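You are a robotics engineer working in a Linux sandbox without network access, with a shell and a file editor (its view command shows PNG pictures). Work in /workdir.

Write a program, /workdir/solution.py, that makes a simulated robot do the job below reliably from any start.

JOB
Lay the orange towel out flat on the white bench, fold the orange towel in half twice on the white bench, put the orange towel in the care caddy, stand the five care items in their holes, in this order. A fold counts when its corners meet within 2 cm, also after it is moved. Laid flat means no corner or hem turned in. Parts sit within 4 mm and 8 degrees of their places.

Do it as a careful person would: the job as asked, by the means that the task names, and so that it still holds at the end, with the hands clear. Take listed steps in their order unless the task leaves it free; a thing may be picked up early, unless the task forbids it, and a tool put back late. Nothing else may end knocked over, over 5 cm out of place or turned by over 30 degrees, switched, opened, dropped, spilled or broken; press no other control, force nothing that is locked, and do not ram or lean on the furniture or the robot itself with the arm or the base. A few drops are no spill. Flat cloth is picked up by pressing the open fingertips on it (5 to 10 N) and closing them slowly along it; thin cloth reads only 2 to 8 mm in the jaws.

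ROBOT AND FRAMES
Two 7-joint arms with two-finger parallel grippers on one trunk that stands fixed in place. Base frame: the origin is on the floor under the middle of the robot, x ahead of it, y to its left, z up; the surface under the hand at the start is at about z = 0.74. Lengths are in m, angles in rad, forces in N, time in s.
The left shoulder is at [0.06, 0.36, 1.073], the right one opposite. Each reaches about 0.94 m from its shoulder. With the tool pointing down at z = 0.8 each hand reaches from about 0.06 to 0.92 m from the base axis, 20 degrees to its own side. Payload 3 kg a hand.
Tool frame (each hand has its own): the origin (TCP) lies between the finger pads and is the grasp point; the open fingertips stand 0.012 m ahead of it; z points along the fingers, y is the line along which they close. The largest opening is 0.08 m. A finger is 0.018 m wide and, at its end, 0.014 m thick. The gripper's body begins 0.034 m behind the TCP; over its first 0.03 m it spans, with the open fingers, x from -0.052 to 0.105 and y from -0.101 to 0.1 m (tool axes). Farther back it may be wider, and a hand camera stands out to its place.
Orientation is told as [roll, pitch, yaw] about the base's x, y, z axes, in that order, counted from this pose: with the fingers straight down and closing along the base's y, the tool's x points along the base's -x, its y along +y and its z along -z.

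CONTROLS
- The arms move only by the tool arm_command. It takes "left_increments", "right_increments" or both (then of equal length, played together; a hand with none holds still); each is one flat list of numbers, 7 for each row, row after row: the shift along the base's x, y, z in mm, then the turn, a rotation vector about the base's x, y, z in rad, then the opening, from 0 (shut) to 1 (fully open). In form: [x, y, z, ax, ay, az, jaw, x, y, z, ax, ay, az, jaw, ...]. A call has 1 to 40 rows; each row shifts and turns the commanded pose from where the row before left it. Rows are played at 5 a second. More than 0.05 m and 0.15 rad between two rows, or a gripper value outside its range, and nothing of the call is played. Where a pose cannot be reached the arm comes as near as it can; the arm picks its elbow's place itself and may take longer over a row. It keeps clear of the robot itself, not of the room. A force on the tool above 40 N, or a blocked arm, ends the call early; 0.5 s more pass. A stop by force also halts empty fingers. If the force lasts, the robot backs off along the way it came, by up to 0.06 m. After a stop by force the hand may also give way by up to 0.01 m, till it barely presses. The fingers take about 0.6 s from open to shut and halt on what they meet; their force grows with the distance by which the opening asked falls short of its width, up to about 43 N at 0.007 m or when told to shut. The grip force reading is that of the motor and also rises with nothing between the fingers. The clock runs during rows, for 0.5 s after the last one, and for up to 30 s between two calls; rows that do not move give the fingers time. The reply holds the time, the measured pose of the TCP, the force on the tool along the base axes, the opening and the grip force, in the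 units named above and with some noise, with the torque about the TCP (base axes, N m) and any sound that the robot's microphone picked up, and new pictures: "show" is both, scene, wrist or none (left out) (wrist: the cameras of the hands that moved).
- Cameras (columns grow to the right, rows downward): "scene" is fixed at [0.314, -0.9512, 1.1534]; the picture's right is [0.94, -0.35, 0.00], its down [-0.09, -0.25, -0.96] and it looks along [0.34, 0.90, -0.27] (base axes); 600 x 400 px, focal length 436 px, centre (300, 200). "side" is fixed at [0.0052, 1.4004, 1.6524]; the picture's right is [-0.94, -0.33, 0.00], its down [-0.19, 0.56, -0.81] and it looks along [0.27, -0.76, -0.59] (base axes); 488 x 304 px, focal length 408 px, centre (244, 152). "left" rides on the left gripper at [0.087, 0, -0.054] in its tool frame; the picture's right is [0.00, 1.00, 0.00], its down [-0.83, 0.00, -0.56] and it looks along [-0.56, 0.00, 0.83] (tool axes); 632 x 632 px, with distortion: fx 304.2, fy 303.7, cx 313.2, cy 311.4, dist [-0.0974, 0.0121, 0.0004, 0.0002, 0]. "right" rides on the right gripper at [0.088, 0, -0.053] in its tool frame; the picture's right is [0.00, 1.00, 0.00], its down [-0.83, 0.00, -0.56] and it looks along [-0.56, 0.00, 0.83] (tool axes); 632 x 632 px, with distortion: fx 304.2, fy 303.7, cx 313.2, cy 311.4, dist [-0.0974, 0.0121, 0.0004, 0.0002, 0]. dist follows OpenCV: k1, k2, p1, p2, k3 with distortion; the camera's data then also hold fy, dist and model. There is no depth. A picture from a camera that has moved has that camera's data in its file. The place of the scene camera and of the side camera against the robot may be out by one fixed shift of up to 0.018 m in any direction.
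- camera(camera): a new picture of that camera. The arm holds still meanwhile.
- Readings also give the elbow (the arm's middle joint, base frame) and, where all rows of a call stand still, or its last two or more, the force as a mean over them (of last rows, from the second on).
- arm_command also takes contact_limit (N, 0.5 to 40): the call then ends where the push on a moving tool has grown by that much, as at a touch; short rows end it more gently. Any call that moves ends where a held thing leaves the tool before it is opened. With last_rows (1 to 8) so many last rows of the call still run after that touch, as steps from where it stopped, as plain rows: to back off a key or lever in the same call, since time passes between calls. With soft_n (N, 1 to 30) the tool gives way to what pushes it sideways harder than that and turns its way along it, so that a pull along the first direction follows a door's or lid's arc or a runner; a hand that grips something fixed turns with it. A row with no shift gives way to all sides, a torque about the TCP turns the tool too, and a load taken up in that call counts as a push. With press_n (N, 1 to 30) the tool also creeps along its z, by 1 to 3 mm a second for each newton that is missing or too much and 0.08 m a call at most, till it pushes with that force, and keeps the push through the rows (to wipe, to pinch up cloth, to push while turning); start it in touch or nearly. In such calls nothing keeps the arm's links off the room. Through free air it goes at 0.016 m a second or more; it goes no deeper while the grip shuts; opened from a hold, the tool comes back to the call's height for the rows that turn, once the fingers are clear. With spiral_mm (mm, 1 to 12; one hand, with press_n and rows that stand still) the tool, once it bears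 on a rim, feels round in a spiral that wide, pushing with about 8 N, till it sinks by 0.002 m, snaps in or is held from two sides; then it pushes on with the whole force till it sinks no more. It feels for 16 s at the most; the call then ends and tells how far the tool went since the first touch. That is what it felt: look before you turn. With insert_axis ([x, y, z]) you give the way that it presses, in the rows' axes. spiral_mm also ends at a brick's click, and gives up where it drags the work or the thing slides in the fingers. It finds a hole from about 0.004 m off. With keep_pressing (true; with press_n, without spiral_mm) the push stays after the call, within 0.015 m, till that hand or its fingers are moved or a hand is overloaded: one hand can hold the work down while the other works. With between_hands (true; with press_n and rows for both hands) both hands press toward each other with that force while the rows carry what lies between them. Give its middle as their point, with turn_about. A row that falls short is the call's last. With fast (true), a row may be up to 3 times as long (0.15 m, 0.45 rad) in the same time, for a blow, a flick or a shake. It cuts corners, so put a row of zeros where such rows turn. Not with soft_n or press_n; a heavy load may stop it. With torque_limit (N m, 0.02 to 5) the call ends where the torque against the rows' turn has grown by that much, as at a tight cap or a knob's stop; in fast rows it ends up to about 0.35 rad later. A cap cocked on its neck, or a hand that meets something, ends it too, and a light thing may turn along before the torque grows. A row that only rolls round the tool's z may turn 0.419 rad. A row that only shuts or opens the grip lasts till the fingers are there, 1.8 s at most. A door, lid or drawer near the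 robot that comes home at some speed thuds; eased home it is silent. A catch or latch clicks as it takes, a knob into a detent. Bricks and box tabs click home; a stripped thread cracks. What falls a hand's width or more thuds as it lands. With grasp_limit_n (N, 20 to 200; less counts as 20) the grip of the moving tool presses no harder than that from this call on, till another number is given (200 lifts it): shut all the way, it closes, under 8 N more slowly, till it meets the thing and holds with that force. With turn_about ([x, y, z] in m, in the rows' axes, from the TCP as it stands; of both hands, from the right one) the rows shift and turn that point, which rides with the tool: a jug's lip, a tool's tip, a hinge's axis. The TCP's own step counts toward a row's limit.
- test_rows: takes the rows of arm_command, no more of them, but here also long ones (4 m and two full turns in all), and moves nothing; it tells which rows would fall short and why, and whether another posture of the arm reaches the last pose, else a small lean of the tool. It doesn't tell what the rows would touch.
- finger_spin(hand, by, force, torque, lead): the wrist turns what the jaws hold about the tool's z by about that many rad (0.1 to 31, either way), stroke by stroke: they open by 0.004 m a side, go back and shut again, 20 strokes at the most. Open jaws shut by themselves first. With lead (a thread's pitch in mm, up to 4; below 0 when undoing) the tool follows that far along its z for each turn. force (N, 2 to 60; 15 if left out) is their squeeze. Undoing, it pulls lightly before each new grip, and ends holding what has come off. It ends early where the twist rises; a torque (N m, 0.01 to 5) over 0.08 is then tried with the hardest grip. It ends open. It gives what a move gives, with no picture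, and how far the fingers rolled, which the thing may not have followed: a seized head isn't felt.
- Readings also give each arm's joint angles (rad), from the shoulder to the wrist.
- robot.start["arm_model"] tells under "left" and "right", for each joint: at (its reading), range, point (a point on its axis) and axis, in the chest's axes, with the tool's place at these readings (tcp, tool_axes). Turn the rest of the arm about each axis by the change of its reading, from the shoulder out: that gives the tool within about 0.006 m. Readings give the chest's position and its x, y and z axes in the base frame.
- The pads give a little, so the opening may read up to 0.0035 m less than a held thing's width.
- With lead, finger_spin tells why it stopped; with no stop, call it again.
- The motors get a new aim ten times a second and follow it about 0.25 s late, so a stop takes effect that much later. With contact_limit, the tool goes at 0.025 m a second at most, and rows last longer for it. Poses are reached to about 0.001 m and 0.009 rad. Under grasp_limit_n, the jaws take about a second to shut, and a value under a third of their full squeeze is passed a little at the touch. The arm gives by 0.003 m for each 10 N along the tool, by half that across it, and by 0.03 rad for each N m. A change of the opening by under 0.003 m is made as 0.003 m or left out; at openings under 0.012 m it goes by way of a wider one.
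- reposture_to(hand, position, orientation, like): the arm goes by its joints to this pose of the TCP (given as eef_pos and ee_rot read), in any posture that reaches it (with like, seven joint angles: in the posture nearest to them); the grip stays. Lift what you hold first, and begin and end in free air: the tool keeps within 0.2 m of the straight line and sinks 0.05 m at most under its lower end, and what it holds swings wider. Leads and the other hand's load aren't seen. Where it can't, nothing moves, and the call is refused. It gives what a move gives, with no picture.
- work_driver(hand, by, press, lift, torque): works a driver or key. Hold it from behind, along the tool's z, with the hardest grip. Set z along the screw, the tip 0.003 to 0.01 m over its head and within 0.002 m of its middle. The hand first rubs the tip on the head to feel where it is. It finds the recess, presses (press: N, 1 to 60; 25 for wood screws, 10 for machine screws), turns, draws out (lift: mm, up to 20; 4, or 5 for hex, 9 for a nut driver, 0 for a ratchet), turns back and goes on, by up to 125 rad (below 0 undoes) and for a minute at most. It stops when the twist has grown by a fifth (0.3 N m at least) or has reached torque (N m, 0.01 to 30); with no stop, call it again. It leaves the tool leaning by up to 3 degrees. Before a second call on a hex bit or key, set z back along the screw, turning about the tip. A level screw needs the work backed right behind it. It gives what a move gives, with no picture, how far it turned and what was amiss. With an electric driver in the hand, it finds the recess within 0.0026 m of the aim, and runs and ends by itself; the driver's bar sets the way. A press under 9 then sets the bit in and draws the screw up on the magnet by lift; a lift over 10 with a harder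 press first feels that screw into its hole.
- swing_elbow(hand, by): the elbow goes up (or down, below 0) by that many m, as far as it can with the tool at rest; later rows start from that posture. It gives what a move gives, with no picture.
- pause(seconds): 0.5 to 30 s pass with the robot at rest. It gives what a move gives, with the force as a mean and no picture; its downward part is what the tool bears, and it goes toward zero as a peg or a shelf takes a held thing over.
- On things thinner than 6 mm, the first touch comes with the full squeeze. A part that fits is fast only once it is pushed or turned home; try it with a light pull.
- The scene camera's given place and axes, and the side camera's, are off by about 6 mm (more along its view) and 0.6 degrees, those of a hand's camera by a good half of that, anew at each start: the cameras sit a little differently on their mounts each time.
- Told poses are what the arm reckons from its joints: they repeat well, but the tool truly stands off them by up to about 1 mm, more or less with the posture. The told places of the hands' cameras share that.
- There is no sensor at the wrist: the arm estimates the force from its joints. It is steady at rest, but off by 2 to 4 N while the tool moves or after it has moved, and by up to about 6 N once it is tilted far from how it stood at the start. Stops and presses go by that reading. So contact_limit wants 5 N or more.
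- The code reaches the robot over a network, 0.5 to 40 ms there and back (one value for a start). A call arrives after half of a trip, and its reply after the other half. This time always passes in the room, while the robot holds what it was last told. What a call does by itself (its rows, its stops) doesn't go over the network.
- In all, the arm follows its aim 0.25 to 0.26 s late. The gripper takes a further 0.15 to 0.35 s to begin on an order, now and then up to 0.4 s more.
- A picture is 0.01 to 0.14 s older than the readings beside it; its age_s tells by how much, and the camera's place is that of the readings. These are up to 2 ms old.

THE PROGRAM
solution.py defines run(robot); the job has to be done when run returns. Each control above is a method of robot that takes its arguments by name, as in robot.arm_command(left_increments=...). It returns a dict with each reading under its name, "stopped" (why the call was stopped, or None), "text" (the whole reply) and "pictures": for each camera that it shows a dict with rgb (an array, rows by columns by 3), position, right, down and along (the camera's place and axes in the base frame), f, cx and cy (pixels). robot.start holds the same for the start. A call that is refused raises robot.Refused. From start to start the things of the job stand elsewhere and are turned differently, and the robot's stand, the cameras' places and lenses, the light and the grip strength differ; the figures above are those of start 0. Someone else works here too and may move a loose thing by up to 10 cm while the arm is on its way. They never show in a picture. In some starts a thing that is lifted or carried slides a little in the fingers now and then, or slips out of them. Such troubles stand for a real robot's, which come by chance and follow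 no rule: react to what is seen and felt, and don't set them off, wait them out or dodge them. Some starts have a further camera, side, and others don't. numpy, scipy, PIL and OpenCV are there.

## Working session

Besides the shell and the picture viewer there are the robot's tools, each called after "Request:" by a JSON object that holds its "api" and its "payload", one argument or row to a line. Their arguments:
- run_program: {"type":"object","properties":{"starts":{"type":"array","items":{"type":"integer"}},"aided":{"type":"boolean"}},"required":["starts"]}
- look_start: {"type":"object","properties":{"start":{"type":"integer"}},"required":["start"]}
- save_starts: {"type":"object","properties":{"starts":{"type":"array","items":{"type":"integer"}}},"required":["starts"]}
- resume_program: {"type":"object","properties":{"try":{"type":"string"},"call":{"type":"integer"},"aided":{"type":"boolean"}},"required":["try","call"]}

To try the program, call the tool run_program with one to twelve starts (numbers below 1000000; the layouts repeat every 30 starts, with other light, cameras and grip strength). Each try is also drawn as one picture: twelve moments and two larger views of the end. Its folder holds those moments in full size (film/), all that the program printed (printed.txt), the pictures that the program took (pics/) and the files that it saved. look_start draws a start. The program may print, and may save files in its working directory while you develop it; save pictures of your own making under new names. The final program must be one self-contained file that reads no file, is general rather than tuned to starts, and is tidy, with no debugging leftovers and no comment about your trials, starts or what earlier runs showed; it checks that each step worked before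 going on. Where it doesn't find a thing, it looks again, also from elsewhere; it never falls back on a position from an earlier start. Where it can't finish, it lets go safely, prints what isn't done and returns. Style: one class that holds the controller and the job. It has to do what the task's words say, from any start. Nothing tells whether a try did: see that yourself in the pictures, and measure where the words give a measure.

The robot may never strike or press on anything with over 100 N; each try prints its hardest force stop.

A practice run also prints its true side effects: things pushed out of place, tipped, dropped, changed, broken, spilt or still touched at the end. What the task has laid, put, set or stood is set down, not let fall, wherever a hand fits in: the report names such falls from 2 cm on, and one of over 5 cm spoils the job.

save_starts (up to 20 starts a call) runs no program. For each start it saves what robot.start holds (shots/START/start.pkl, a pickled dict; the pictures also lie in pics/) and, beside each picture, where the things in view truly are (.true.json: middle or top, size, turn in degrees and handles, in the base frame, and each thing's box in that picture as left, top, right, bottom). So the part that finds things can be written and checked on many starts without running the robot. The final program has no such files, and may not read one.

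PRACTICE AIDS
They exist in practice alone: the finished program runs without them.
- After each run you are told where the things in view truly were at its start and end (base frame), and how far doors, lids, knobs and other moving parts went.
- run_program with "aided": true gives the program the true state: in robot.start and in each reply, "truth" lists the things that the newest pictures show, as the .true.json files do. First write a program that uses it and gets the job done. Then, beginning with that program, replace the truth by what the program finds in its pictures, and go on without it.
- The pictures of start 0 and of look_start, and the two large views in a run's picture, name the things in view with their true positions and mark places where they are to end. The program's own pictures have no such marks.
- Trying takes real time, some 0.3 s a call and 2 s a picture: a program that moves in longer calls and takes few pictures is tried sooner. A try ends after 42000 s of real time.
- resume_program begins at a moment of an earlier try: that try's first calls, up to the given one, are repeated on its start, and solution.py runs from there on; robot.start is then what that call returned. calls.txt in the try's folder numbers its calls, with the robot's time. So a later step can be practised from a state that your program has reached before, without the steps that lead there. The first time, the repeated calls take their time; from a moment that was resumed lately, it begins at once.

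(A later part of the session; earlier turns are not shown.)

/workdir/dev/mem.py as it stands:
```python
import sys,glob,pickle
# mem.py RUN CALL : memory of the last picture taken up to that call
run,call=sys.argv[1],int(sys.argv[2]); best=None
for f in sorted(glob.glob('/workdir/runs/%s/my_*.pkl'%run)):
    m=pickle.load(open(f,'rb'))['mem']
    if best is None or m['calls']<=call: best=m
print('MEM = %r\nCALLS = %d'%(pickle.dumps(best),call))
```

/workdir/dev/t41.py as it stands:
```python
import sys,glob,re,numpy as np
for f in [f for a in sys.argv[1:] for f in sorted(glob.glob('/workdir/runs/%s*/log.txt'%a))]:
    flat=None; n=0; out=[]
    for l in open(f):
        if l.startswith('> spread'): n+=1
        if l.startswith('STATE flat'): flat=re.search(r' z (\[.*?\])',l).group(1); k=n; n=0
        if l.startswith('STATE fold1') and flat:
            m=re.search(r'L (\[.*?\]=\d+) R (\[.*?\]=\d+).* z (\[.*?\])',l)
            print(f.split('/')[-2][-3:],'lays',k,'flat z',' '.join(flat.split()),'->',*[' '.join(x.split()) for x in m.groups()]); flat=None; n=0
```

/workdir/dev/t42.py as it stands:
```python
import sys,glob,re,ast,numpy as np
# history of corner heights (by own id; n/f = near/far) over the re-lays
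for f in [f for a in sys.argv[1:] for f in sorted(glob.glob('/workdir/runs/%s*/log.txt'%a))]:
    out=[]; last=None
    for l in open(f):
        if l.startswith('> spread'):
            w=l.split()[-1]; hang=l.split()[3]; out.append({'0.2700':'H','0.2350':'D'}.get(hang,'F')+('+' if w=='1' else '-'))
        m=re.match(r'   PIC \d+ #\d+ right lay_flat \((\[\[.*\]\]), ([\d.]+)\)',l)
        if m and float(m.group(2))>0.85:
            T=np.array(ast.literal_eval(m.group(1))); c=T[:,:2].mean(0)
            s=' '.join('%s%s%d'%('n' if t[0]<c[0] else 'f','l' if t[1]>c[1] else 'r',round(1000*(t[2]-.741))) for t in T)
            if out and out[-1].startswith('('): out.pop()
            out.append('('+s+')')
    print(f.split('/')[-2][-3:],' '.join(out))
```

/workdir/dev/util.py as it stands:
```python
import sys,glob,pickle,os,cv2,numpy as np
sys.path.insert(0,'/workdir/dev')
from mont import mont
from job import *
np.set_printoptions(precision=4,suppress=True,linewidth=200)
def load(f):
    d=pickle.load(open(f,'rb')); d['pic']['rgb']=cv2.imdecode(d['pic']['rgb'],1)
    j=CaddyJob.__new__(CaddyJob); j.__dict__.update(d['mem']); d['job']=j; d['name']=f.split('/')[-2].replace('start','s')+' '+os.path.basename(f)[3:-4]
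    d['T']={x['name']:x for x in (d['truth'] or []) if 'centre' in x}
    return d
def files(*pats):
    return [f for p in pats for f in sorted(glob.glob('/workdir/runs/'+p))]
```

Request:
{"api": "run_program", "payload": {
  "starts": [563,564,565,566,567,568,569,572,574,576,578,579],
  "aided": true
}}

```text
start 563: the program ran to its end; ended at 533 s after 256 calls; force stops 0; side effects: none; picture: runs/077_start563/film.png
truly, at the start (base frame, m): orange towel middle [0.526, -0.205, 0.76], its own corners [[0.529, -0.319, 0.755], [0.493, -0.255, 0.741], [0.629, -0.158, 0.741], [0.497, -0.185, 0.742]], 20% lying open; white bench top [0.69, 0.129, 0.74], turned 90.0 degrees; care caddy top [0.465, 0.104, 0.744], turned 90.0 degrees; green solution bottle middle [0.542, 0.299, 0.794], turned -90.0 degrees; mini whitener bottle middle [0.34, 0.31, 0.788], turned 91.0 degrees; round dauber brush middle [0.602, 0.299, 0.79], turned -90.0 degrees; suede eraser middle [0.478, 0.299, 0.779], turned -90.0 degrees; cedar block middle [0.395, 0.302, 0.775], turned -62.0 degrees; stock board middle [0.48, 0.299, 0.744], turned -90.0 degrees; care caddy middle [0.495, 0.104, 0.758], turned -90.0 degrees; folded grey shorts middle [0.486, 0.529, 0.764], turned -89.0 degrees; folded black shorts middle [0.478, 0.526, 0.748], turned -91.0 degrees
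truly, at the end (base frame, m): orange towel middle [0.481, 0.104, 0.748], its own corners [[0.57, 0.181, 0.745], [0.576, 0.178, 0.747], [0.576, 0.174, 0.748], [0.572, 0.171, 0.752]], 26% lying open; white bench top [0.69, 0.129, 0.74], turned 90.0 degrees; care caddy top [0.465, 0.104, 0.744], turned 90.0 degrees; green solution bottle middle [0.542, 0.299, 0.794], turned -90.0 degrees; mini whitener bottle middle [0.34, 0.31, 0.788], turned 91.0 degrees; round dauber brush middle [0.602, 0.299, 0.79], turned -90.0 degrees; suede eraser middle [0.478, 0.299, 0.779], turned -90.0 degrees; cedar block middle [0.395, 0.302, 0.775], turned -62.0 degrees; folded grey shorts middle [0.486, 0.529, 0.764], turned -89.0 degrees; folded black shorts middle [0.478, 0.526, 0.748], turned -91.0 degrees
flat at 311
f1:9 s0; f2:11 s0; f2:12 s0; Done: the folded towel is in the caddy and the five care items stand in their holes.

start 564: the program ran to its end; ended at 960 s after 464 calls; force stops 0; side effects: none; picture: runs/077_start564/film.png
truly, at the start (base frame, m): orange towel middle [0.443, -0.29, 0.76], its own corners [[0.504, -0.392, 0.753], [0.446, -0.351, 0.741], [0.492, -0.192, 0.743], [0.405, -0.328, 0.741]], 20% lying open; white bench top [0.64, 0.079, 0.74], turned 90.0 degrees; care caddy top [0.415, 0.054, 0.744], turned 90.0 degrees; green solution bottle middle [0.492, 0.249, 0.794], turned -90.0 degrees; mini whitener bottle middle [0.306, 0.249, 0.788], turned -90.0 degrees; round dauber brush middle [0.552, 0.249, 0.79], turned -90.0 degrees; suede eraser middle [0.428, 0.249, 0.779], turned -90.0 degrees; cedar block middle [0.366, 0.249, 0.775], turned -90.0 degrees; stock board middle [0.43, 0.249, 0.744], turned -90.0 degrees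; care caddy middle [0.445, 0.054, 0.758], turned -90.0 degrees; folded grey shorts middle [0.436, 0.479, 0.764], turned -89.0 degrees; folded black shorts middle [0.428, 0.476, 0.748], turned -91.0 degrees; blue work shorts middle [0.862, 0.433, 0.768], its own corners (two of the hem, then the upper outer ends) [[0.907, 0.386, 0.741], [0.894, 0.494, 0.741], [0.912, 0.484, 0.764], [0.949, 0.432, 0.743]], the middle of its top edge [0.869, 0.523, 0.776], 24% lying open
truly, at the end (base frame, m): orange towel middle [0.426, 0.058, 0.748], its own corners [[0.513, 0.134, 0.745], [0.519, 0.131, 0.745], [0.522, 0.131, 0.752], [0.52, 0.129, 0.753]], 26% lying open; white bench top [0.64, 0.079, 0.74], turned 90.0 degrees; care caddy top [0.415, 0.054, 0.744], turned 90.0 degrees; green solution bottle middle [0.492, 0.249, 0.794], turned -90.0 degrees; mini whitener bottle middle [0.306, 0.249, 0.788], turned -90.0 degrees; round dauber brush middle [0.552, 0.249, 0.79], turned -90.0 degrees; suede eraser middle [0.428, 0.249, 0.779], turned -90.0 degrees; cedar block middle [0.366, 0.249, 0.775], turned -90.0 degrees; folded grey shorts middle [0.436, 0.479, 0.764], turned -89.0 degrees; folded black shorts middle [0.428, 0.476, 0.748], turned -91.0 degrees
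flat at 243
f1:8 s0; f2:64 s655; f2:25 bad; flat at 724
f1:6 s0; f2:13 s933; f2:12 s0; f2:12 s0; Done: the folded towel is in the caddy and the five care items stand in their holes.

start 565: the program ran to its end; ended at 521 s after 260 calls; force stops 1, the hardest at 53 N; side effects: none; picture: runs/077_start565/film.png
truly, at the start (base frame, m): orange towel middle [0.447, -0.17, 0.76], its own corners [[0.515, -0.262, 0.762], [0.46, -0.236, 0.742], [0.502, -0.021, 0.746], [0.396, -0.209, 0.741]], 20% lying open; white bench top [0.64, 0.179, 0.74], turned 90.0 degrees; care caddy top [0.415, 0.154, 0.744], turned 90.0 degrees; green solution bottle middle [0.492, 0.349, 0.794], turned -90.0 degrees; mini whitener bottle middle [0.296, 0.355, 0.788], turned 101.0 degrees; round dauber brush middle [0.552, 0.349, 0.79], turned -90.0 degrees; suede eraser middle [0.428, 0.349, 0.779], turned -90.0 degrees; cedar block middle [0.366, 0.349, 0.775], turned -90.0 degrees; stock board middle [0.43, 0.349, 0.744], turned -90.0 degrees; care caddy middle [0.445, 0.154, 0.758], turned -90.0 degrees; folded grey shorts middle [0.436, 0.579, 0.764], turned -89.0 degrees; folded black shorts middle [0.428, 0.576, 0.748], turned -91.0 degrees
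truly, at the end (base frame, m): orange towel middle [0.432, 0.158, 0.748], its own corners [[0.53, 0.225, 0.748], [0.52, 0.225, 0.75], [0.522, 0.233, 0.745], [0.526, 0.232, 0.748]], 27% lying open; white bench top [0.64, 0.179, 0.74], turned 90.0 degrees; care caddy top [0.415, 0.154, 0.744], turned 90.0 degrees; green solution bottle middle [0.492, 0.349, 0.794], turned -90.0 degrees; mini whitener bottle middle [0.296, 0.355, 0.788], turned 101.0 degrees; round dauber brush middle [0.552, 0.349, 0.79], turned -90.0 degrees; suede eraser middle [0.428, 0.349, 0.779], turned -90.0 degrees; cedar block middle [0.366, 0.349, 0.775], turned -90.0 degrees; folded grey shorts middle [0.436, 0.579, 0.764], turned -89.0 degrees; folded black shorts middle [0.428, 0.576, 0.748], turned -91.0 degrees
flat at 298
f1:7 s0; f2:10 s0; f2:12 s0; Done: the folded towel is in the caddy and the five care items stand in their holes.

start 566: the program ran to its end; ended at 524 s after 260 calls; force stops 0; side effects: none; picture: runs/077_start566/film.png
truly, at the start (base frame, m): orange towel middle [0.528, -0.135, 0.764], its own corners [[0.578, -0.237, 0.753], [0.524, -0.192, 0.741], [0.618, -0.045, 0.741], [0.487, -0.17, 0.767]], 17% lying open; white bench top [0.64, 0.179, 0.74], turned 90.0 degrees; care caddy top [0.415, 0.154, 0.744], turned 90.0 degrees; green solution bottle middle [0.492, 0.349, 0.794], turned -90.0 degrees; mini whitener bottle middle [0.306, 0.349, 0.788], turned -90.0 degrees; round dauber brush middle [0.552, 0.349, 0.79], turned -90.0 degrees; suede eraser middle [0.428, 0.349, 0.779], turned -90.0 degrees; cedar block middle [0.366, 0.349, 0.775], turned -90.0 degrees; stock board middle [0.43, 0.349, 0.744], turned -90.0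 degrees; care caddy middle [0.445, 0.154, 0.758], turned -90.0 degrees; folded grey shorts middle [0.436, 0.579, 0.764], turned -89.0 degrees; folded black shorts middle [0.428, 0.576, 0.748], turned -91.0 degrees
truly, at the end (base frame, m): orange towel middle [0.427, 0.161, 0.748], its own corners [[0.514, 0.236, 0.745], [0.522, 0.235, 0.748], [0.524, 0.231, 0.751], [0.52, 0.23, 0.752]], 26% lying open; white bench top [0.64, 0.179, 0.74], turned 90.0 degrees; care caddy top [0.415, 0.154, 0.744], turned 90.0 degrees; green solution bottle middle [0.492, 0.349, 0.794], turned -90.0 degrees; mini whitener bottle middle [0.306, 0.349, 0.788], turned -90.0 degrees; round dauber brush middle [0.552, 0.349, 0.79], turned -90.0 degrees; suede eraser middle [0.428, 0.349, 0.779], turned -90.0 degrees; cedar block middle [0.366, 0.349, 0.775], turned -90.0 degrees; folded grey shorts middle [0.436, 0.579, 0.764], turned -89.0 degrees; folded black shorts middle [0.428, 0.576, 0.748], turned -91.0 degrees
flat at 282
f1:7 s0; f2:10 s1095; f2:9 s0; f2:13 s0; Done: the folded towel is in the caddy and the five care items stand in their holes.

start 567: the program ran to its end; ended at 531 s after 262 calls; force stops 0; side effects: none; picture: runs/077_start567/film.png
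truly, at the start (base frame, m): orange towel middle [0.463, -0.242, 0.759], its own corners [[0.542, -0.313, 0.759], [0.483, -0.297, 0.741], [0.501, -0.136, 0.741], [0.444, -0.265, 0.75]], 20% lying open; white bench top [0.64, 0.079, 0.74], turned 90.0 degrees; care caddy top [0.415, 0.054, 0.744], turned 90.0 degrees; green solution bottle middle [0.492, 0.249, 0.794], turned -90.0 degrees; mini whitener bottle middle [0.306, 0.249, 0.788], turned -90.0 degrees; round dauber brush middle [0.552, 0.249, 0.79], turned -90.0 degrees; suede eraser middle [0.428, 0.249, 0.779], turned -90.0 degrees; cedar block middle [0.366, 0.249, 0.775], turned -90.0 degrees; stock board middle [0.43, 0.249, 0.744], turned -90.0 degrees; care caddy middle [0.445, 0.054, 0.758], turned -90.0 degrees; folded grey shorts middle [0.436, 0.479, 0.764], turned -89.0 degrees; folded black shorts middle [0.428, 0.476, 0.748], turned -91.0 degrees; blue work shorts middle [0.862, 0.433, 0.768], its own corners (two of the hem, then the upper outer ends) [[0.907, 0.386, 0.741], [0.894, 0.494, 0.741], [0.912, 0.484, 0.764], [0.949, 0.432, 0.743]], the middle of its top edge [0.869, 0.523, 0.776], 24% lying open
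truly, at the end (base frame, m): orange towel middle [0.423, 0.058, 0.748], its own corners [[0.512, 0.131, 0.745], [0.515, 0.131, 0.746], [0.52, 0.127, 0.752], [0.52, 0.126, 0.754]], 26% lying open; white bench top [0.64, 0.079, 0.74], turned 90.0 degrees; care caddy top [0.415, 0.054, 0.744], turned 90.0 degrees; green solution bottle middle [0.492, 0.249, 0.794], turned -90.0 degrees; mini whitener bottle middle [0.306, 0.249, 0.788], turned -90.0 degrees; round dauber brush middle [0.552, 0.249, 0.79], turned -90.0 degrees; suede eraser middle [0.428, 0.249, 0.779], turned -90.0 degrees; cedar block middle [0.366, 0.249, 0.775], turned -90.0 degrees; folded grey shorts middle [0.436, 0.479, 0.764], turned -89.0 degrees; folded black shorts middle [0.428, 0.476, 0.748], turned -91.0 degrees
flat at 290
f1:9 s0; f2:18 s1357; f2:16 s0; f2:13 s0; Done: the folded towel is in the caddy and the five care items stand in their holes.

start 568: the program ran to its end; ended at 1503 s after 712 calls; force stops 1, the hardest at 59 N; side effects: none; picture: runs/077_start568/film.png
truly, at the start (base frame, m): orange towel middle [0.522, -0.248, 0.76], its own corners [[0.592, -0.34, 0.757], [0.523, -0.303, 0.741], [0.584, -0.146, 0.741], [0.507, -0.28, 0.741]], 18% lying open; white bench top [0.69, 0.129, 0.74], turned 90.0 degrees; care caddy top [0.465, 0.104, 0.744], turned 90.0 degrees; green solution bottle middle [0.542, 0.299, 0.794], turned -90.0 degrees; mini whitener bottle middle [0.356, 0.299, 0.788], turned -90.0 degrees; round dauber brush middle [0.602, 0.299, 0.79], turned -90.0 degrees; suede eraser middle [0.478, 0.299, 0.779], turned -90.0 degrees; cedar block middle [0.416, 0.299, 0.775], turned -90.0 degrees; stock board middle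 [0.48, 0.299, 0.744], turned -90.0 degrees; folded grey shorts middle [0.486, 0.529, 0.764], turned -89.0 degrees; care caddy middle [0.495, 0.104, 0.758], turned -90.0 degrees; folded black shorts middle [0.478, 0.526, 0.748], turned -91.0 degrees
truly, at the end (base frame, m): orange towel middle [0.486, -0.246, 0.743], its own corners [[0.549, -0.043, 0.742], [0.555, -0.054, 0.741], [0.543, -0.446, 0.749], [0.554, -0.436, 0.749]], 50% lying open; white bench top [0.69, 0.129, 0.74], turned 90.0 degrees; care caddy top [0.465, 0.104, 0.744], turned 90.0 degrees; green solution bottle middle [0.542, 0.299, 0.794], turned -90.0 degrees; mini whitener bottle middle [0.356, 0.299, 0.788], turned -90.0 degrees; round dauber brush middle [0.602, 0.299, 0.79], turned -90.0 degrees; suede eraser middle [0.478, 0.299, 0.779], turned -90.0 degrees; cedar block middle [0.416, 0.299, 0.775], turned -90.0 degrees; folded grey shorts middle [0.486, 0.529, 0.764], turned -89.0 degrees; folded black shorts middle [0.478, 0.526, 0.748], turned -91.0 degrees
flat at 627
f1:15 s0; f2:12 s0; f2:20 s0; flat at 1414
f1:16 s0; Not done: lay the towel flat, fold it twice and put it in the caddy; stand the care items in their holes (dev cap).

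start 569: the program ran to its end; ended at 2946 s after 1295 calls; force stops 0; side effects: none; picture: runs/077_start569/film.png
truly, at the start (base frame, m): orange towel middle [0.413, -0.27, 0.761], its own corners [[0.483, -0.365, 0.743], [0.413, -0.335, 0.741], [0.463, -0.194, 0.741], [0.386, -0.289, 0.741]], 20% lying open; white bench top [0.64, 0.079, 0.74], turned 90.0 degrees; care caddy top [0.415, 0.054, 0.744], turned 90.0 degrees; green solution bottle middle [0.492, 0.249, 0.794], turned -90.0 degrees; mini whitener bottle middle [0.306, 0.249, 0.788], turned -90.0 degrees; round dauber brush middle [0.552, 0.249, 0.79], turned -90.0 degrees; suede eraser middle [0.428, 0.249, 0.779], turned -90.0 degrees; cedar block middle [0.366, 0.249, 0.775], turned -90.0 degrees; care caddy middle [0.445, 0.054, 0.758], turned -90.0 degrees; stock board middle [0.43, 0.249, 0.744], turned -90.0 degrees; folded grey shorts middle [0.436, 0.479, 0.764], turned -89.0 degrees; folded black shorts middle [0.428, 0.476, 0.748], turned -91.0 degrees; blue work shorts middle [0.863, 0.433, 0.768], its own corners (two of the hem, then the upper outer ends) [[0.907, 0.386, 0.741], [0.894, 0.494, 0.741], [0.912, 0.484, 0.764], [0.95, 0.431, 0.743]], the middle of its top edge [0.869, 0.523, 0.776], 24% lying open
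truly, at the end (base frame, m): orange towel middle [0.429, 0.057, 0.748], its own corners [[0.525, 0.12, 0.751], [0.527, 0.12, 0.749], [0.525, 0.128, 0.749], [0.52, 0.129, 0.745]], 26% lying open; white bench top [0.64, 0.079, 0.74], turned 90.0 degrees; care caddy top [0.415, 0.054, 0.744], turned 90.0 degrees; green solution bottle middle [0.492, 0.249, 0.794], turned -90.0 degrees; mini whitener bottle middle [0.306, 0.249, 0.788], turned -90.0 degrees; round dauber brush middle [0.552, 0.249, 0.79], turned -90.0 degrees; suede eraser middle [0.428, 0.249, 0.779], turned -90.0 degrees; cedar block middle [0.366, 0.249, 0.775], turned -90.0 degrees; folded grey shorts middle [0.436, 0.479, 0.764], turned -89.0 degrees; folded black shorts middle [0.428, 0.476, 0.748], turned -91.0 degrees
flat at 1556
f1:10 s0; f2:26 s113; f2:28 s542; f2:28 s1238; f2:29 s880; flat at 2713
f1:13 s0; f2:21 s15; f2:22 s0; f2:12 s0; Done: the folded towel is in the caddy and the five care items stand in their holes.

start 572: the program ran to its end; ended at 1281 s after 600 calls; force stops 1, the hardest at 46 N; side effects: none; picture: runs/077_start572/film.png
truly, at the start (base frame, m): orange towel middle [0.547, -0.396, 0.761], its own corners [[0.556, -0.505, 0.747], [0.524, -0.436, 0.741], [0.602, -0.331, 0.771], [0.499, -0.419, 0.741]], 24% lying open; white bench top [0.69, -0.021, 0.74], turned 90.0 degrees; care caddy top [0.465, -0.046, 0.744], turned 90.0 degrees; green solution bottle middle [0.542, 0.149, 0.794], turned -90.0 degrees; mini whitener bottle middle [0.356, 0.149, 0.788], turned -90.0 degrees; round dauber brush middle [0.602, 0.149, 0.79], turned -90.0 degrees; suede eraser middle [0.491, 0.152, 0.779], turned -153.0 degrees; cedar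 block middle [0.416, 0.149, 0.775], turned -90.0 degrees; stock board middle [0.48, 0.149, 0.744], turned -90.0 degrees; care caddy middle [0.495, -0.046, 0.758], turned -90.0 degrees; folded grey shorts middle [0.486, 0.379, 0.764], turned -89.0 degrees; folded black shorts middle [0.478, 0.376, 0.748], turned -91.0 degrees
truly, at the end (base frame, m): orange towel middle [0.489, -0.394, 0.743], its own corners [[0.551, -0.595, 0.741], [0.555, -0.587, 0.754], [0.56, -0.194, 0.748], [0.553, -0.2, 0.741]], 50% lying open; white bench top [0.69, -0.021, 0.74], turned 90.0 degrees; care caddy top [0.465, -0.046, 0.744], turned 90.0 degrees; green solution bottle middle [0.542, 0.149, 0.794], turned -90.0 degrees; mini whitener bottle middle [0.356, 0.149, 0.788], turned -90.0 degrees; round dauber brush middle [0.602, 0.149, 0.79], turned -90.0 degrees; suede eraser middle [0.491, 0.152, 0.779], turned -153.0 degrees; cedar block middle [0.416, 0.149, 0.775], turned -90.0 degrees; folded grey shorts middle [0.486, 0.379, 0.764], turned -89.0 degrees; folded black shorts middle [0.478, 0.376, 0.748], turned -91.0 degrees
flat at 278
f1:31 s0; f2:36 s0; f2:32 s0; flat at 1192
f1:15 s0; Not done: lay the towel flat, fold it twice and put it in the caddy; stand the care items in their holes (dev cap).

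start 574: the program ran to its end; ended at 567 s after 279 calls; force stops 0; side effects: none; picture: runs/077_start574/film.png
truly, at the start (base frame, m): orange towel middle [0.442, -0.176, 0.763], its own corners [[0.517, -0.247, 0.748], [0.443, -0.202, 0.741], [0.473, -0.061, 0.757], [0.424, -0.243, 0.744]], 17% lying open; white bench top [0.64, 0.179, 0.74], turned 90.0 degrees; care caddy top [0.415, 0.154, 0.744], turned 90.0 degrees; green solution bottle middle [0.492, 0.349, 0.794], turned -90.0 degrees; mini whitener bottle middle [0.283, 0.355, 0.788], turned 175.0 degrees; round dauber brush middle [0.552, 0.349, 0.79], turned -90.0 degrees; suede eraser middle [0.428, 0.349, 0.779], turned -90.0 degrees; cedar block middle [0.366, 0.349, 0.775], turned -90.0 degrees; stock board middle [0.43, 0.349, 0.744], turned -90.0 degrees; care caddy middle [0.445, 0.154, 0.758], turned -90.0 degrees; folded grey shorts middle [0.436, 0.579, 0.764], turned -89.0 degrees; folded black shorts middle [0.428, 0.576, 0.748], turned -91.0 degrees
truly, at the end (base frame, m): orange towel middle [0.431, 0.153, 0.748], its own corners [[0.516, 0.23, 0.745], [0.522, 0.228, 0.745], [0.527, 0.225, 0.746], [0.526, 0.224, 0.752]], 26% lying open; white bench top [0.64, 0.179, 0.74], turned 90.0 degrees; care caddy top [0.415, 0.154, 0.744], turned 90.0 degrees; green solution bottle middle [0.492, 0.349, 0.794], turned -90.0 degrees; mini whitener bottle middle [0.283, 0.355, 0.788], turned 175.0 degrees; round dauber brush middle [0.552, 0.349, 0.79], turned -90.0 degrees; suede eraser middle [0.428, 0.349, 0.779], turned -90.0 degrees; cedar block middle [0.366, 0.349, 0.775], turned -90.0 degrees; folded grey shorts middle [0.436, 0.579, 0.764], turned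 -89.0 degrees; folded black shorts middle [0.428, 0.576, 0.748], turned -91.0 degrees
flat at 332
f1:6 s0; f2:9 s1003; f2:9 s0; f2:14 s0; Done: the folded towel is in the caddy and the five care items stand in their holes.

start 576: the program ran to its end; ended at 2428 s after 1153 calls; force stops 3, the hardest at 60 N; side effects: none; picture: runs/077_start576/film.png
truly, at the start (base frame, m): orange towel middle [0.435, -0.168, 0.762], its own corners [[0.5, -0.262, 0.747], [0.428, -0.226, 0.741], [0.477, -0.081, 0.76], [0.421, -0.173, 0.741]], 20% lying open; white bench top [0.64, 0.179, 0.74], turned 90.0 degrees; care caddy top [0.415, 0.154, 0.744], turned 90.0 degrees; green solution bottle middle [0.492, 0.349, 0.794], turned -90.0 degrees; mini whitener bottle middle [0.255, 0.273, 0.753], turned 139.0 degrees; round dauber brush middle [0.552, 0.349, 0.79], turned -90.0 degrees; suede eraser middle [0.428, 0.349, 0.779], turned -90.0 degrees; cedar block middle [0.366, 0.349, 0.775], turned -90.0 degrees; stock board middle [0.43, 0.349, 0.744], turned -90.0 degrees; care caddy middle [0.445, 0.154, 0.758], turned -90.0 degrees; folded grey shorts middle [0.436, 0.579, 0.764], turned -89.0 degrees; folded black shorts middle [0.428, 0.576, 0.748], turned -91.0 degrees; blue work shorts middle [0.863, 0.533, 0.768], its own corners (two of the hem, then the upper outer ends) [[0.907, 0.486, 0.741], [0.894, 0.594, 0.741], [0.912, 0.584, 0.764], [0.95, 0.531, 0.743]], the middle of its top edge [0.869, 0.623, 0.776], 24% lying open
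truly, at the end (base frame, m): orange towel middle [0.419, 0.155, 0.748], its own corners [[0.51, 0.227, 0.747], [0.505, 0.226, 0.745], [0.516, 0.224, 0.756], [0.514, 0.225, 0.755]], 27% lying open; white bench top [0.64, 0.179, 0.74], turned 90.0 degrees; care caddy top [0.415, 0.154, 0.744], turned 90.0 degrees; green solution bottle middle [0.57, 0.242, 0.79], turned -135.0 degrees; mini whitener bottle middle [0.57, 0.194, 0.784], turned 48.0 degrees; round dauber brush middle [0.571, 0.153, 0.786], turned -135.0 degrees; suede eraser middle [0.57, 0.115, 0.775], turned -90.0 degrees; cedar block middle [0.57, 0.064, 0.771], turned -180.0 degrees; folded grey shorts middle [0.436, 0.579, 0.764], turned -89.0 degrees; folded black shorts middle [0.428, 0.576, 0.748], turned -91.0 degrees
flat at 1896
f1:9 s0; f2:13 s301; f2:13 s286; f2:13 s282; f2:16 s0; Done: the folded towel is in the caddy and the five care items stand in their holes.

start 578: the program ran to its end; ended at 713 s after 330 calls; force stops 0; side effects: none; picture: runs/077_start578/film.png
truly, at the start (base frame, m): orange towel middle [0.543, -0.207, 0.761], its own corners [[0.625, -0.29, 0.753], [0.555, -0.27, 0.743], [0.586, -0.169, 0.758], [0.526, -0.26, 0.741]], 21% lying open; white bench top [0.69, 0.129, 0.74], turned 90.0 degrees; care caddy top [0.465, 0.104, 0.744], turned 90.0 degrees; green solution bottle middle [0.542, 0.299, 0.794], turned -90.0 degrees; mini whitener bottle middle [0.356, 0.299, 0.788], turned -90.0 degrees; round dauber brush middle [0.602, 0.299, 0.79], turned -90.0 degrees; suede eraser middle [0.478, 0.299, 0.779], turned -90.0 degrees; cedar block middle [0.416, 0.299, 0.775], turned -90.0 degrees; stock board middle [0.48, 0.299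, 0.744], turned -90.0 degrees; folded grey shorts middle [0.486, 0.529, 0.764], turned -89.0 degrees; care caddy middle [0.495, 0.104, 0.758], turned -90.0 degrees; folded black shorts middle [0.478, 0.526, 0.748], turned -91.0 degrees
truly, at the end (base frame, m): orange towel middle [0.478, 0.104, 0.748], its own corners [[0.578, 0.154, 0.751], [0.569, 0.168, 0.754], [0.573, 0.177, 0.745], [0.572, 0.173, 0.749]], 26% lying open; white bench top [0.69, 0.129, 0.74], turned 90.0 degrees; care caddy top [0.465, 0.104, 0.744], turned 90.0 degrees; green solution bottle middle [0.542, 0.299, 0.794], turned -90.0 degrees; mini whitener bottle middle [0.356, 0.299, 0.788], turned -90.0 degrees; round dauber brush middle [0.602, 0.299, 0.79], turned -90.0 degrees; suede eraser middle [0.478, 0.299, 0.779], turned -90.0 degrees; cedar block middle [0.416, 0.299, 0.775], turned -90.0 degrees; folded grey shorts middle [0.486, 0.529, 0.764], turned -89.0 degrees; folded black shorts middle [0.478, 0.526, 0.748], turned -91.0 degrees
flat at 490
f1:17 s0; f2:23 s0; f2:24 s0; Done: the folded towel is in the caddy and the five care items stand in their holes.

start 579: the program ran to its end; ended at 497 s after 247 calls; force stops 0; side effects: none; picture: runs/077_start579/film.png
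truly, at the start (base frame, m): orange towel middle [0.484, -0.299, 0.761], its own corners [[0.514, -0.404, 0.753], [0.458, -0.339, 0.741], [0.577, -0.239, 0.741], [0.428, -0.313, 0.741]], 18% lying open; white bench top [0.64, 0.079, 0.74], turned 90.0 degrees; care caddy top [0.415, 0.054, 0.744], turned 90.0 degrees; green solution bottle middle [0.492, 0.249, 0.794], turned -90.0 degrees; mini whitener bottle middle [0.306, 0.249, 0.788], turned -90.0 degrees; round dauber brush middle [0.552, 0.249, 0.79], turned -90.0 degrees; suede eraser middle [0.447, 0.246, 0.779], turned 12.0 degrees; cedar block middle [0.366, 0.249, 0.775], turned -90.0 degrees; care caddy middle [0.445, 0.054, 0.758], turned -90.0 degrees; stock board middle [0.43, 0.249, 0.744], turned -90.0 degrees; blue work shorts middle [0.863, 0.433, 0.768], its own corners (two of the hem, then the upper outer ends) [[0.907, 0.386, 0.741], [0.894, 0.494, 0.741], [0.912, 0.484, 0.764], [0.95, 0.431, 0.743]], the middle of its top edge [0.869, 0.523, 0.776], 24% lying open
truly, at the end (base frame, m): orange towel middle [0.429, 0.055, 0.748], its own corners [[0.516, 0.131, 0.745], [0.522, 0.126, 0.745], [0.524, 0.125, 0.751], [0.523, 0.119, 0.754]], 25% lying open; white bench top [0.64, 0.079, 0.74], turned 90.0 degrees; care caddy top [0.415, 0.054, 0.744], turned 90.0 degrees; green solution bottle middle [0.492, 0.249, 0.794], turned -90.0 degrees; mini whitener bottle middle [0.306, 0.249, 0.788], turned -90.0 degrees; round dauber brush middle [0.552, 0.249, 0.79], turned -90.0 degrees; suede eraser middle [0.447, 0.246, 0.779], turned 12.0 degrees; cedar block middle [0.366, 0.249, 0.775], turned -90.0 degrees; folded grey shorts middle [0.436, 0.479, 0.764], turned -89.0 degrees;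 folded black shorts middle [0.428, 0.476, 0.748], turned -91.0 degrees
flat at 253
f1:10 s0; f2:12 s1265; f2:11 s0; f2:17 s0; Done: the folded towel is in the caddy and the five care items stand in their holes.
```

```bash
cd /workdir/runs; python3 ../dev/t41.py 077 | sed 's/\[ /[/g'; python3 ../dev/t42.py 077; cd ../dev; cat p[0-9]_*.py > job.py; python3 t40.py 077_start568 077_start572 077_start578 077_start569 077_start579 077_start576
```

```text
563 lays 4 flat z [0 1 1 0] -> [-6 -7 -2]=9 [-7 -4 -3]=9 [7 0 3 9]
564 lays 2 flat z [4 2 0 0] -> [-7 -2 -2]=8 [-4 -5 0]=6 [0 0 0 2]
564 lays 4 flat z [3 5 0 0] -> [-4 -2 -1]=5 [-4 -4 0]=6 [0 0 0 1]
565 lays 3 flat z [0 0 1 1] -> [-2 -6 -2]=7 [-4 -3 -3]=6 [5 0 3 7]
566 lays 3 flat z [0 0 0 0] -> [-6 -3 -1]=7 [-7 -2 -1]=7 [0 0 1 1]
567 lays 3 flat z [4 4 0 0] -> [-4 -1 0]=4 [-8 -5 0]=9 [0 0 0 0]
568 lays 4 flat z [9 0 11 1] -> [-4 -5 -4]=8 [-1 -8 -13]=15 [0 2 15 4]
568 lays 7 flat z [1 0 0 0] -> [-6 11 1]=13 [12 10 -1]=16 [1 8 9 0]
569 lays 20 flat z [17 10 3 6] -> [-6 3 -8]=10 [-6 0 -7]=9 [0 0 7 8]
569 lays 12 flat z [0 13 3 11] -> [-4 4 -12]=13 [-4 -1 -5]=6 [1 0 5 13]
572 lays 3 flat z [2 0 0 0] -> [-23 -21 0]=31 [-8 -5 0]=9 [0 0 0 0]
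572 lays 8 flat z [10 1 11 2] -> [-7 -6 -7]=12 [-4 -7 -13]=15 [0 1 14 7]
574 lays 4 flat z [1 0 0 1] -> [-5 1 -3]=6 [-5 1 -1]=5 [0 0 1 3]
576 lays 22 flat z [3 0 6 0] -> [-7 6 -2]=9 [-5 0 -4]=6 [0 5 9 2]
578 lays 6 flat z [0 6 9 0] -> [9 -7 3]=12 [3 -12 -11]=17 [6 0 11 3]
579 lays 3 flat z [0 1 0 1] -> [-9 -1 -4]=10 [-6 -4 0]=7 [4 0 0 8]
563 D- D+ H+ (nr0 fr16 fl3 nl3) H- (nr1 fr1 fl0 nl0) F-
564 D- H+ (nr2 fr0 fl0 nl4) F- D- D+ H+ (nr3 fr0 fl0 nl4) H- (nr5 fr0 fl0 nl3) F-
565 D- H+ (fl1 nl0 nr0 fr6) H- (fl1 nl0 nr0 fr1) F-
566 D- H+ (nr1 fr7 fl2 nl8) H- (nr0 fr0 fl0 nl0) F-
567 D- H+ (nr1 fr0 fl8 nl2) H- (nr4 fr0 fl0 nl4) F-
568 D- D+ H+ (nr1 fr11 fl21 nl11) H- (nr0 fr11 fl1 nl9) F- D- H+ H+ H- (fl4 nl21 nr3 fr12) H+ (nl0 fl0 fr12 nr0) H- (nl2 fl0 fr0 nr0) H- (nl1 fl0 fr0 nr0) F-
569 D- H+ (nr1 fr5 fl1 nl0) H+ (fr0 nr0 nl19 fl16) H- (fr0 nr0 nl0 fl13) H+ (nr0 fr14 fl4 nl4) H+ (fr0 nr0 nl44 fl7) H+ (nr0 fr8 fl11 nl0) D- H+ (fl0 nl5 nr0 fr0) H- (fl0 nl8 nr0 fr0) H- (fl0 nl6 nr1 fr0) H+ (nl18 fl7 fr5 nr31) H+ D- H+ (fl0 nl7 nr3 fr0) H- (fl0 nl9 nr8 fr1) H- (fl0 nl8 nr4 fr0) H+ (nl3 fl0 fr4 nr30) H+ (fl0 nl0 nr1 fr0) H+ (nl17 fl6 fr3 nr10) F- D- D+ D- D+ D- D+ D- D+ D- D+ H+ (fl9 nl0 nr3 fr0) H+ (nl0 fl11 fr3 nr13) F-
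572 D- D+ H+ (nr0 fr0 fl0 nl2) F- D- H+ (fr0 nr9 nl0 fl0) H+ H+ (fr0 nr0 nl3 fl9) H- (fr0 nr0 nl1 fl0) D- D+ H+ (nr1 fr11 fl2 nl10) F-
574 D- D+ H+ (nr0 fr33 fl15 nl4) H- (nr0 fr0 fl1 nl1) F-
576 D- H+ H+ (fr0 nr9 nl19 fl0) H+ (nr4 fr0 fl3 nl21) H+ (fr1 nr0 nl1 fl0) H+ (nr-4 fr8 fl5 nl11) H+ (fr3 nr0 nl12 fl0) H+ (nr0 fr7 fl0 nl11) H+ (fr1 nr0 nl0 fl0) H- (fr0 nr0 nl4 fl0) H+ (nr0 fr16 fl0 nl7) D- D+ D- D+ D- H+ (fr0 nr4 nl8 fl0) H- D- D+ H+ (nr0 fr18 fl3 nl14) H+ (fr6 nr0 nl3 fl0) F-
578 D- H+ (fl0 nl10 nr0 fr6) H+ (nl0 fl2 fr2 nr0) H- (nl0 fl2 fr1 nr0) H+ (fl5 nl0 nr0 fr11) H- (fl0 nl0 nr6 fr9) F-
579 D- D+ H+ (nr1 fr0 fl1 nl0) F-
30
```

View /workdir/v/a.png

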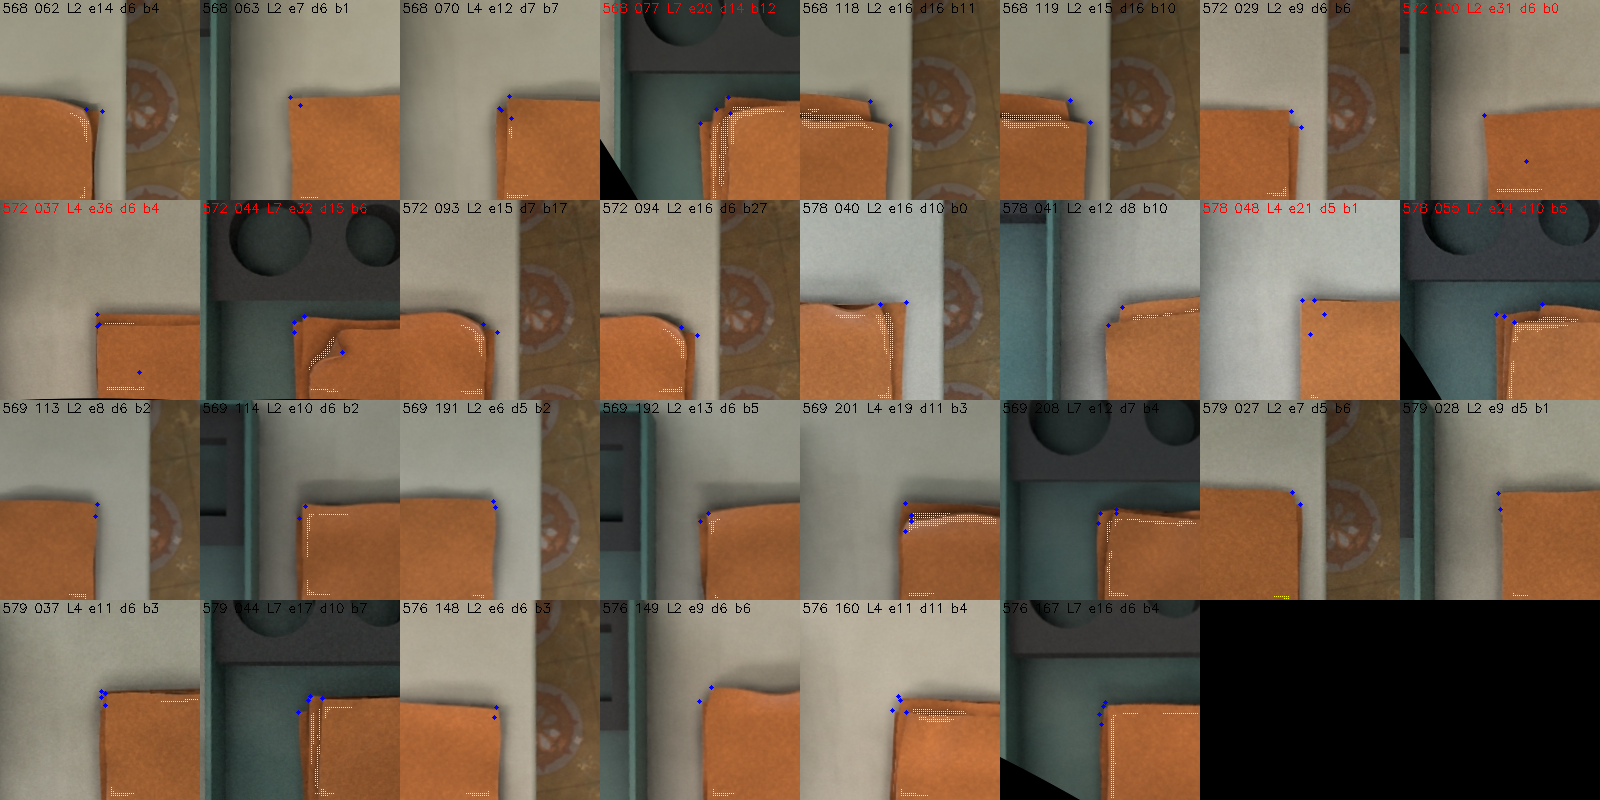

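```bash
cd /workdir/dev; wc -l p[0-9]_*.py; cat build.sh; cat p9_tail.py
```

```text
  111 p0_head.py
  284 p1_motion.py
  492 p2_towel.py
  236 p3_fold.py
  371 p5_items.py
   30 p9_tail.py
 1524 total
#!/bin/bash
# build.sh [experiment.py|-] [RUN CALL]  |  build.sh final
cd /workdir/dev
cat p[0-9]_*.py > job.py
if [ "$1" = final ]; then cp job.py ../solution.py; else
  cat job.py hooks.py > ../solution.py
  if [ -n "$1" -a "$1" != - ]; then cat $1 >> ../solution.py; fi
  if [ -n "$2" ]; then python3 mem.py $2 $3 >> ../solution.py; fi
fi
python3 -m py_compile ../solution.py && echo built; date

    # ------------------------------------------------------------------ the job

    def withdraw(self):
        """Sets down whatever the hands still hold and takes them clear of the bench."""
        if self.caddy is not None:
            for hand in HANDS:
                if self.jaw[hand] == 0 and self.width(hand) > 0.015:
                    self.set_down(hand, 0.085)
            self.put_down()
        for hand in HANDS:
            self.park(hand, far=True)

    def run(self):
        to_do = ["lay the towel flat, fold it twice and put it in the caddy", "stand the care items in their holes"]
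        try:
            self.survey()
            if not any(self.fold_and_stow() for _ in range(6)):
                raise RuntimeError("the folds did not come out neat")
            del to_do[0]
            self.stand_items()
            print("Done: the folded towel is in the caddy and the five care items stand in their holes.")
        except (RuntimeError, self.robot.Refused) as reason:
            print(f"Not done: {'; '.join(to_do)} ({reason}).")
        with suppress(self.robot.Refused):
            self.withdraw()


def run(robot):
    CaddyJob(robot).run()
```

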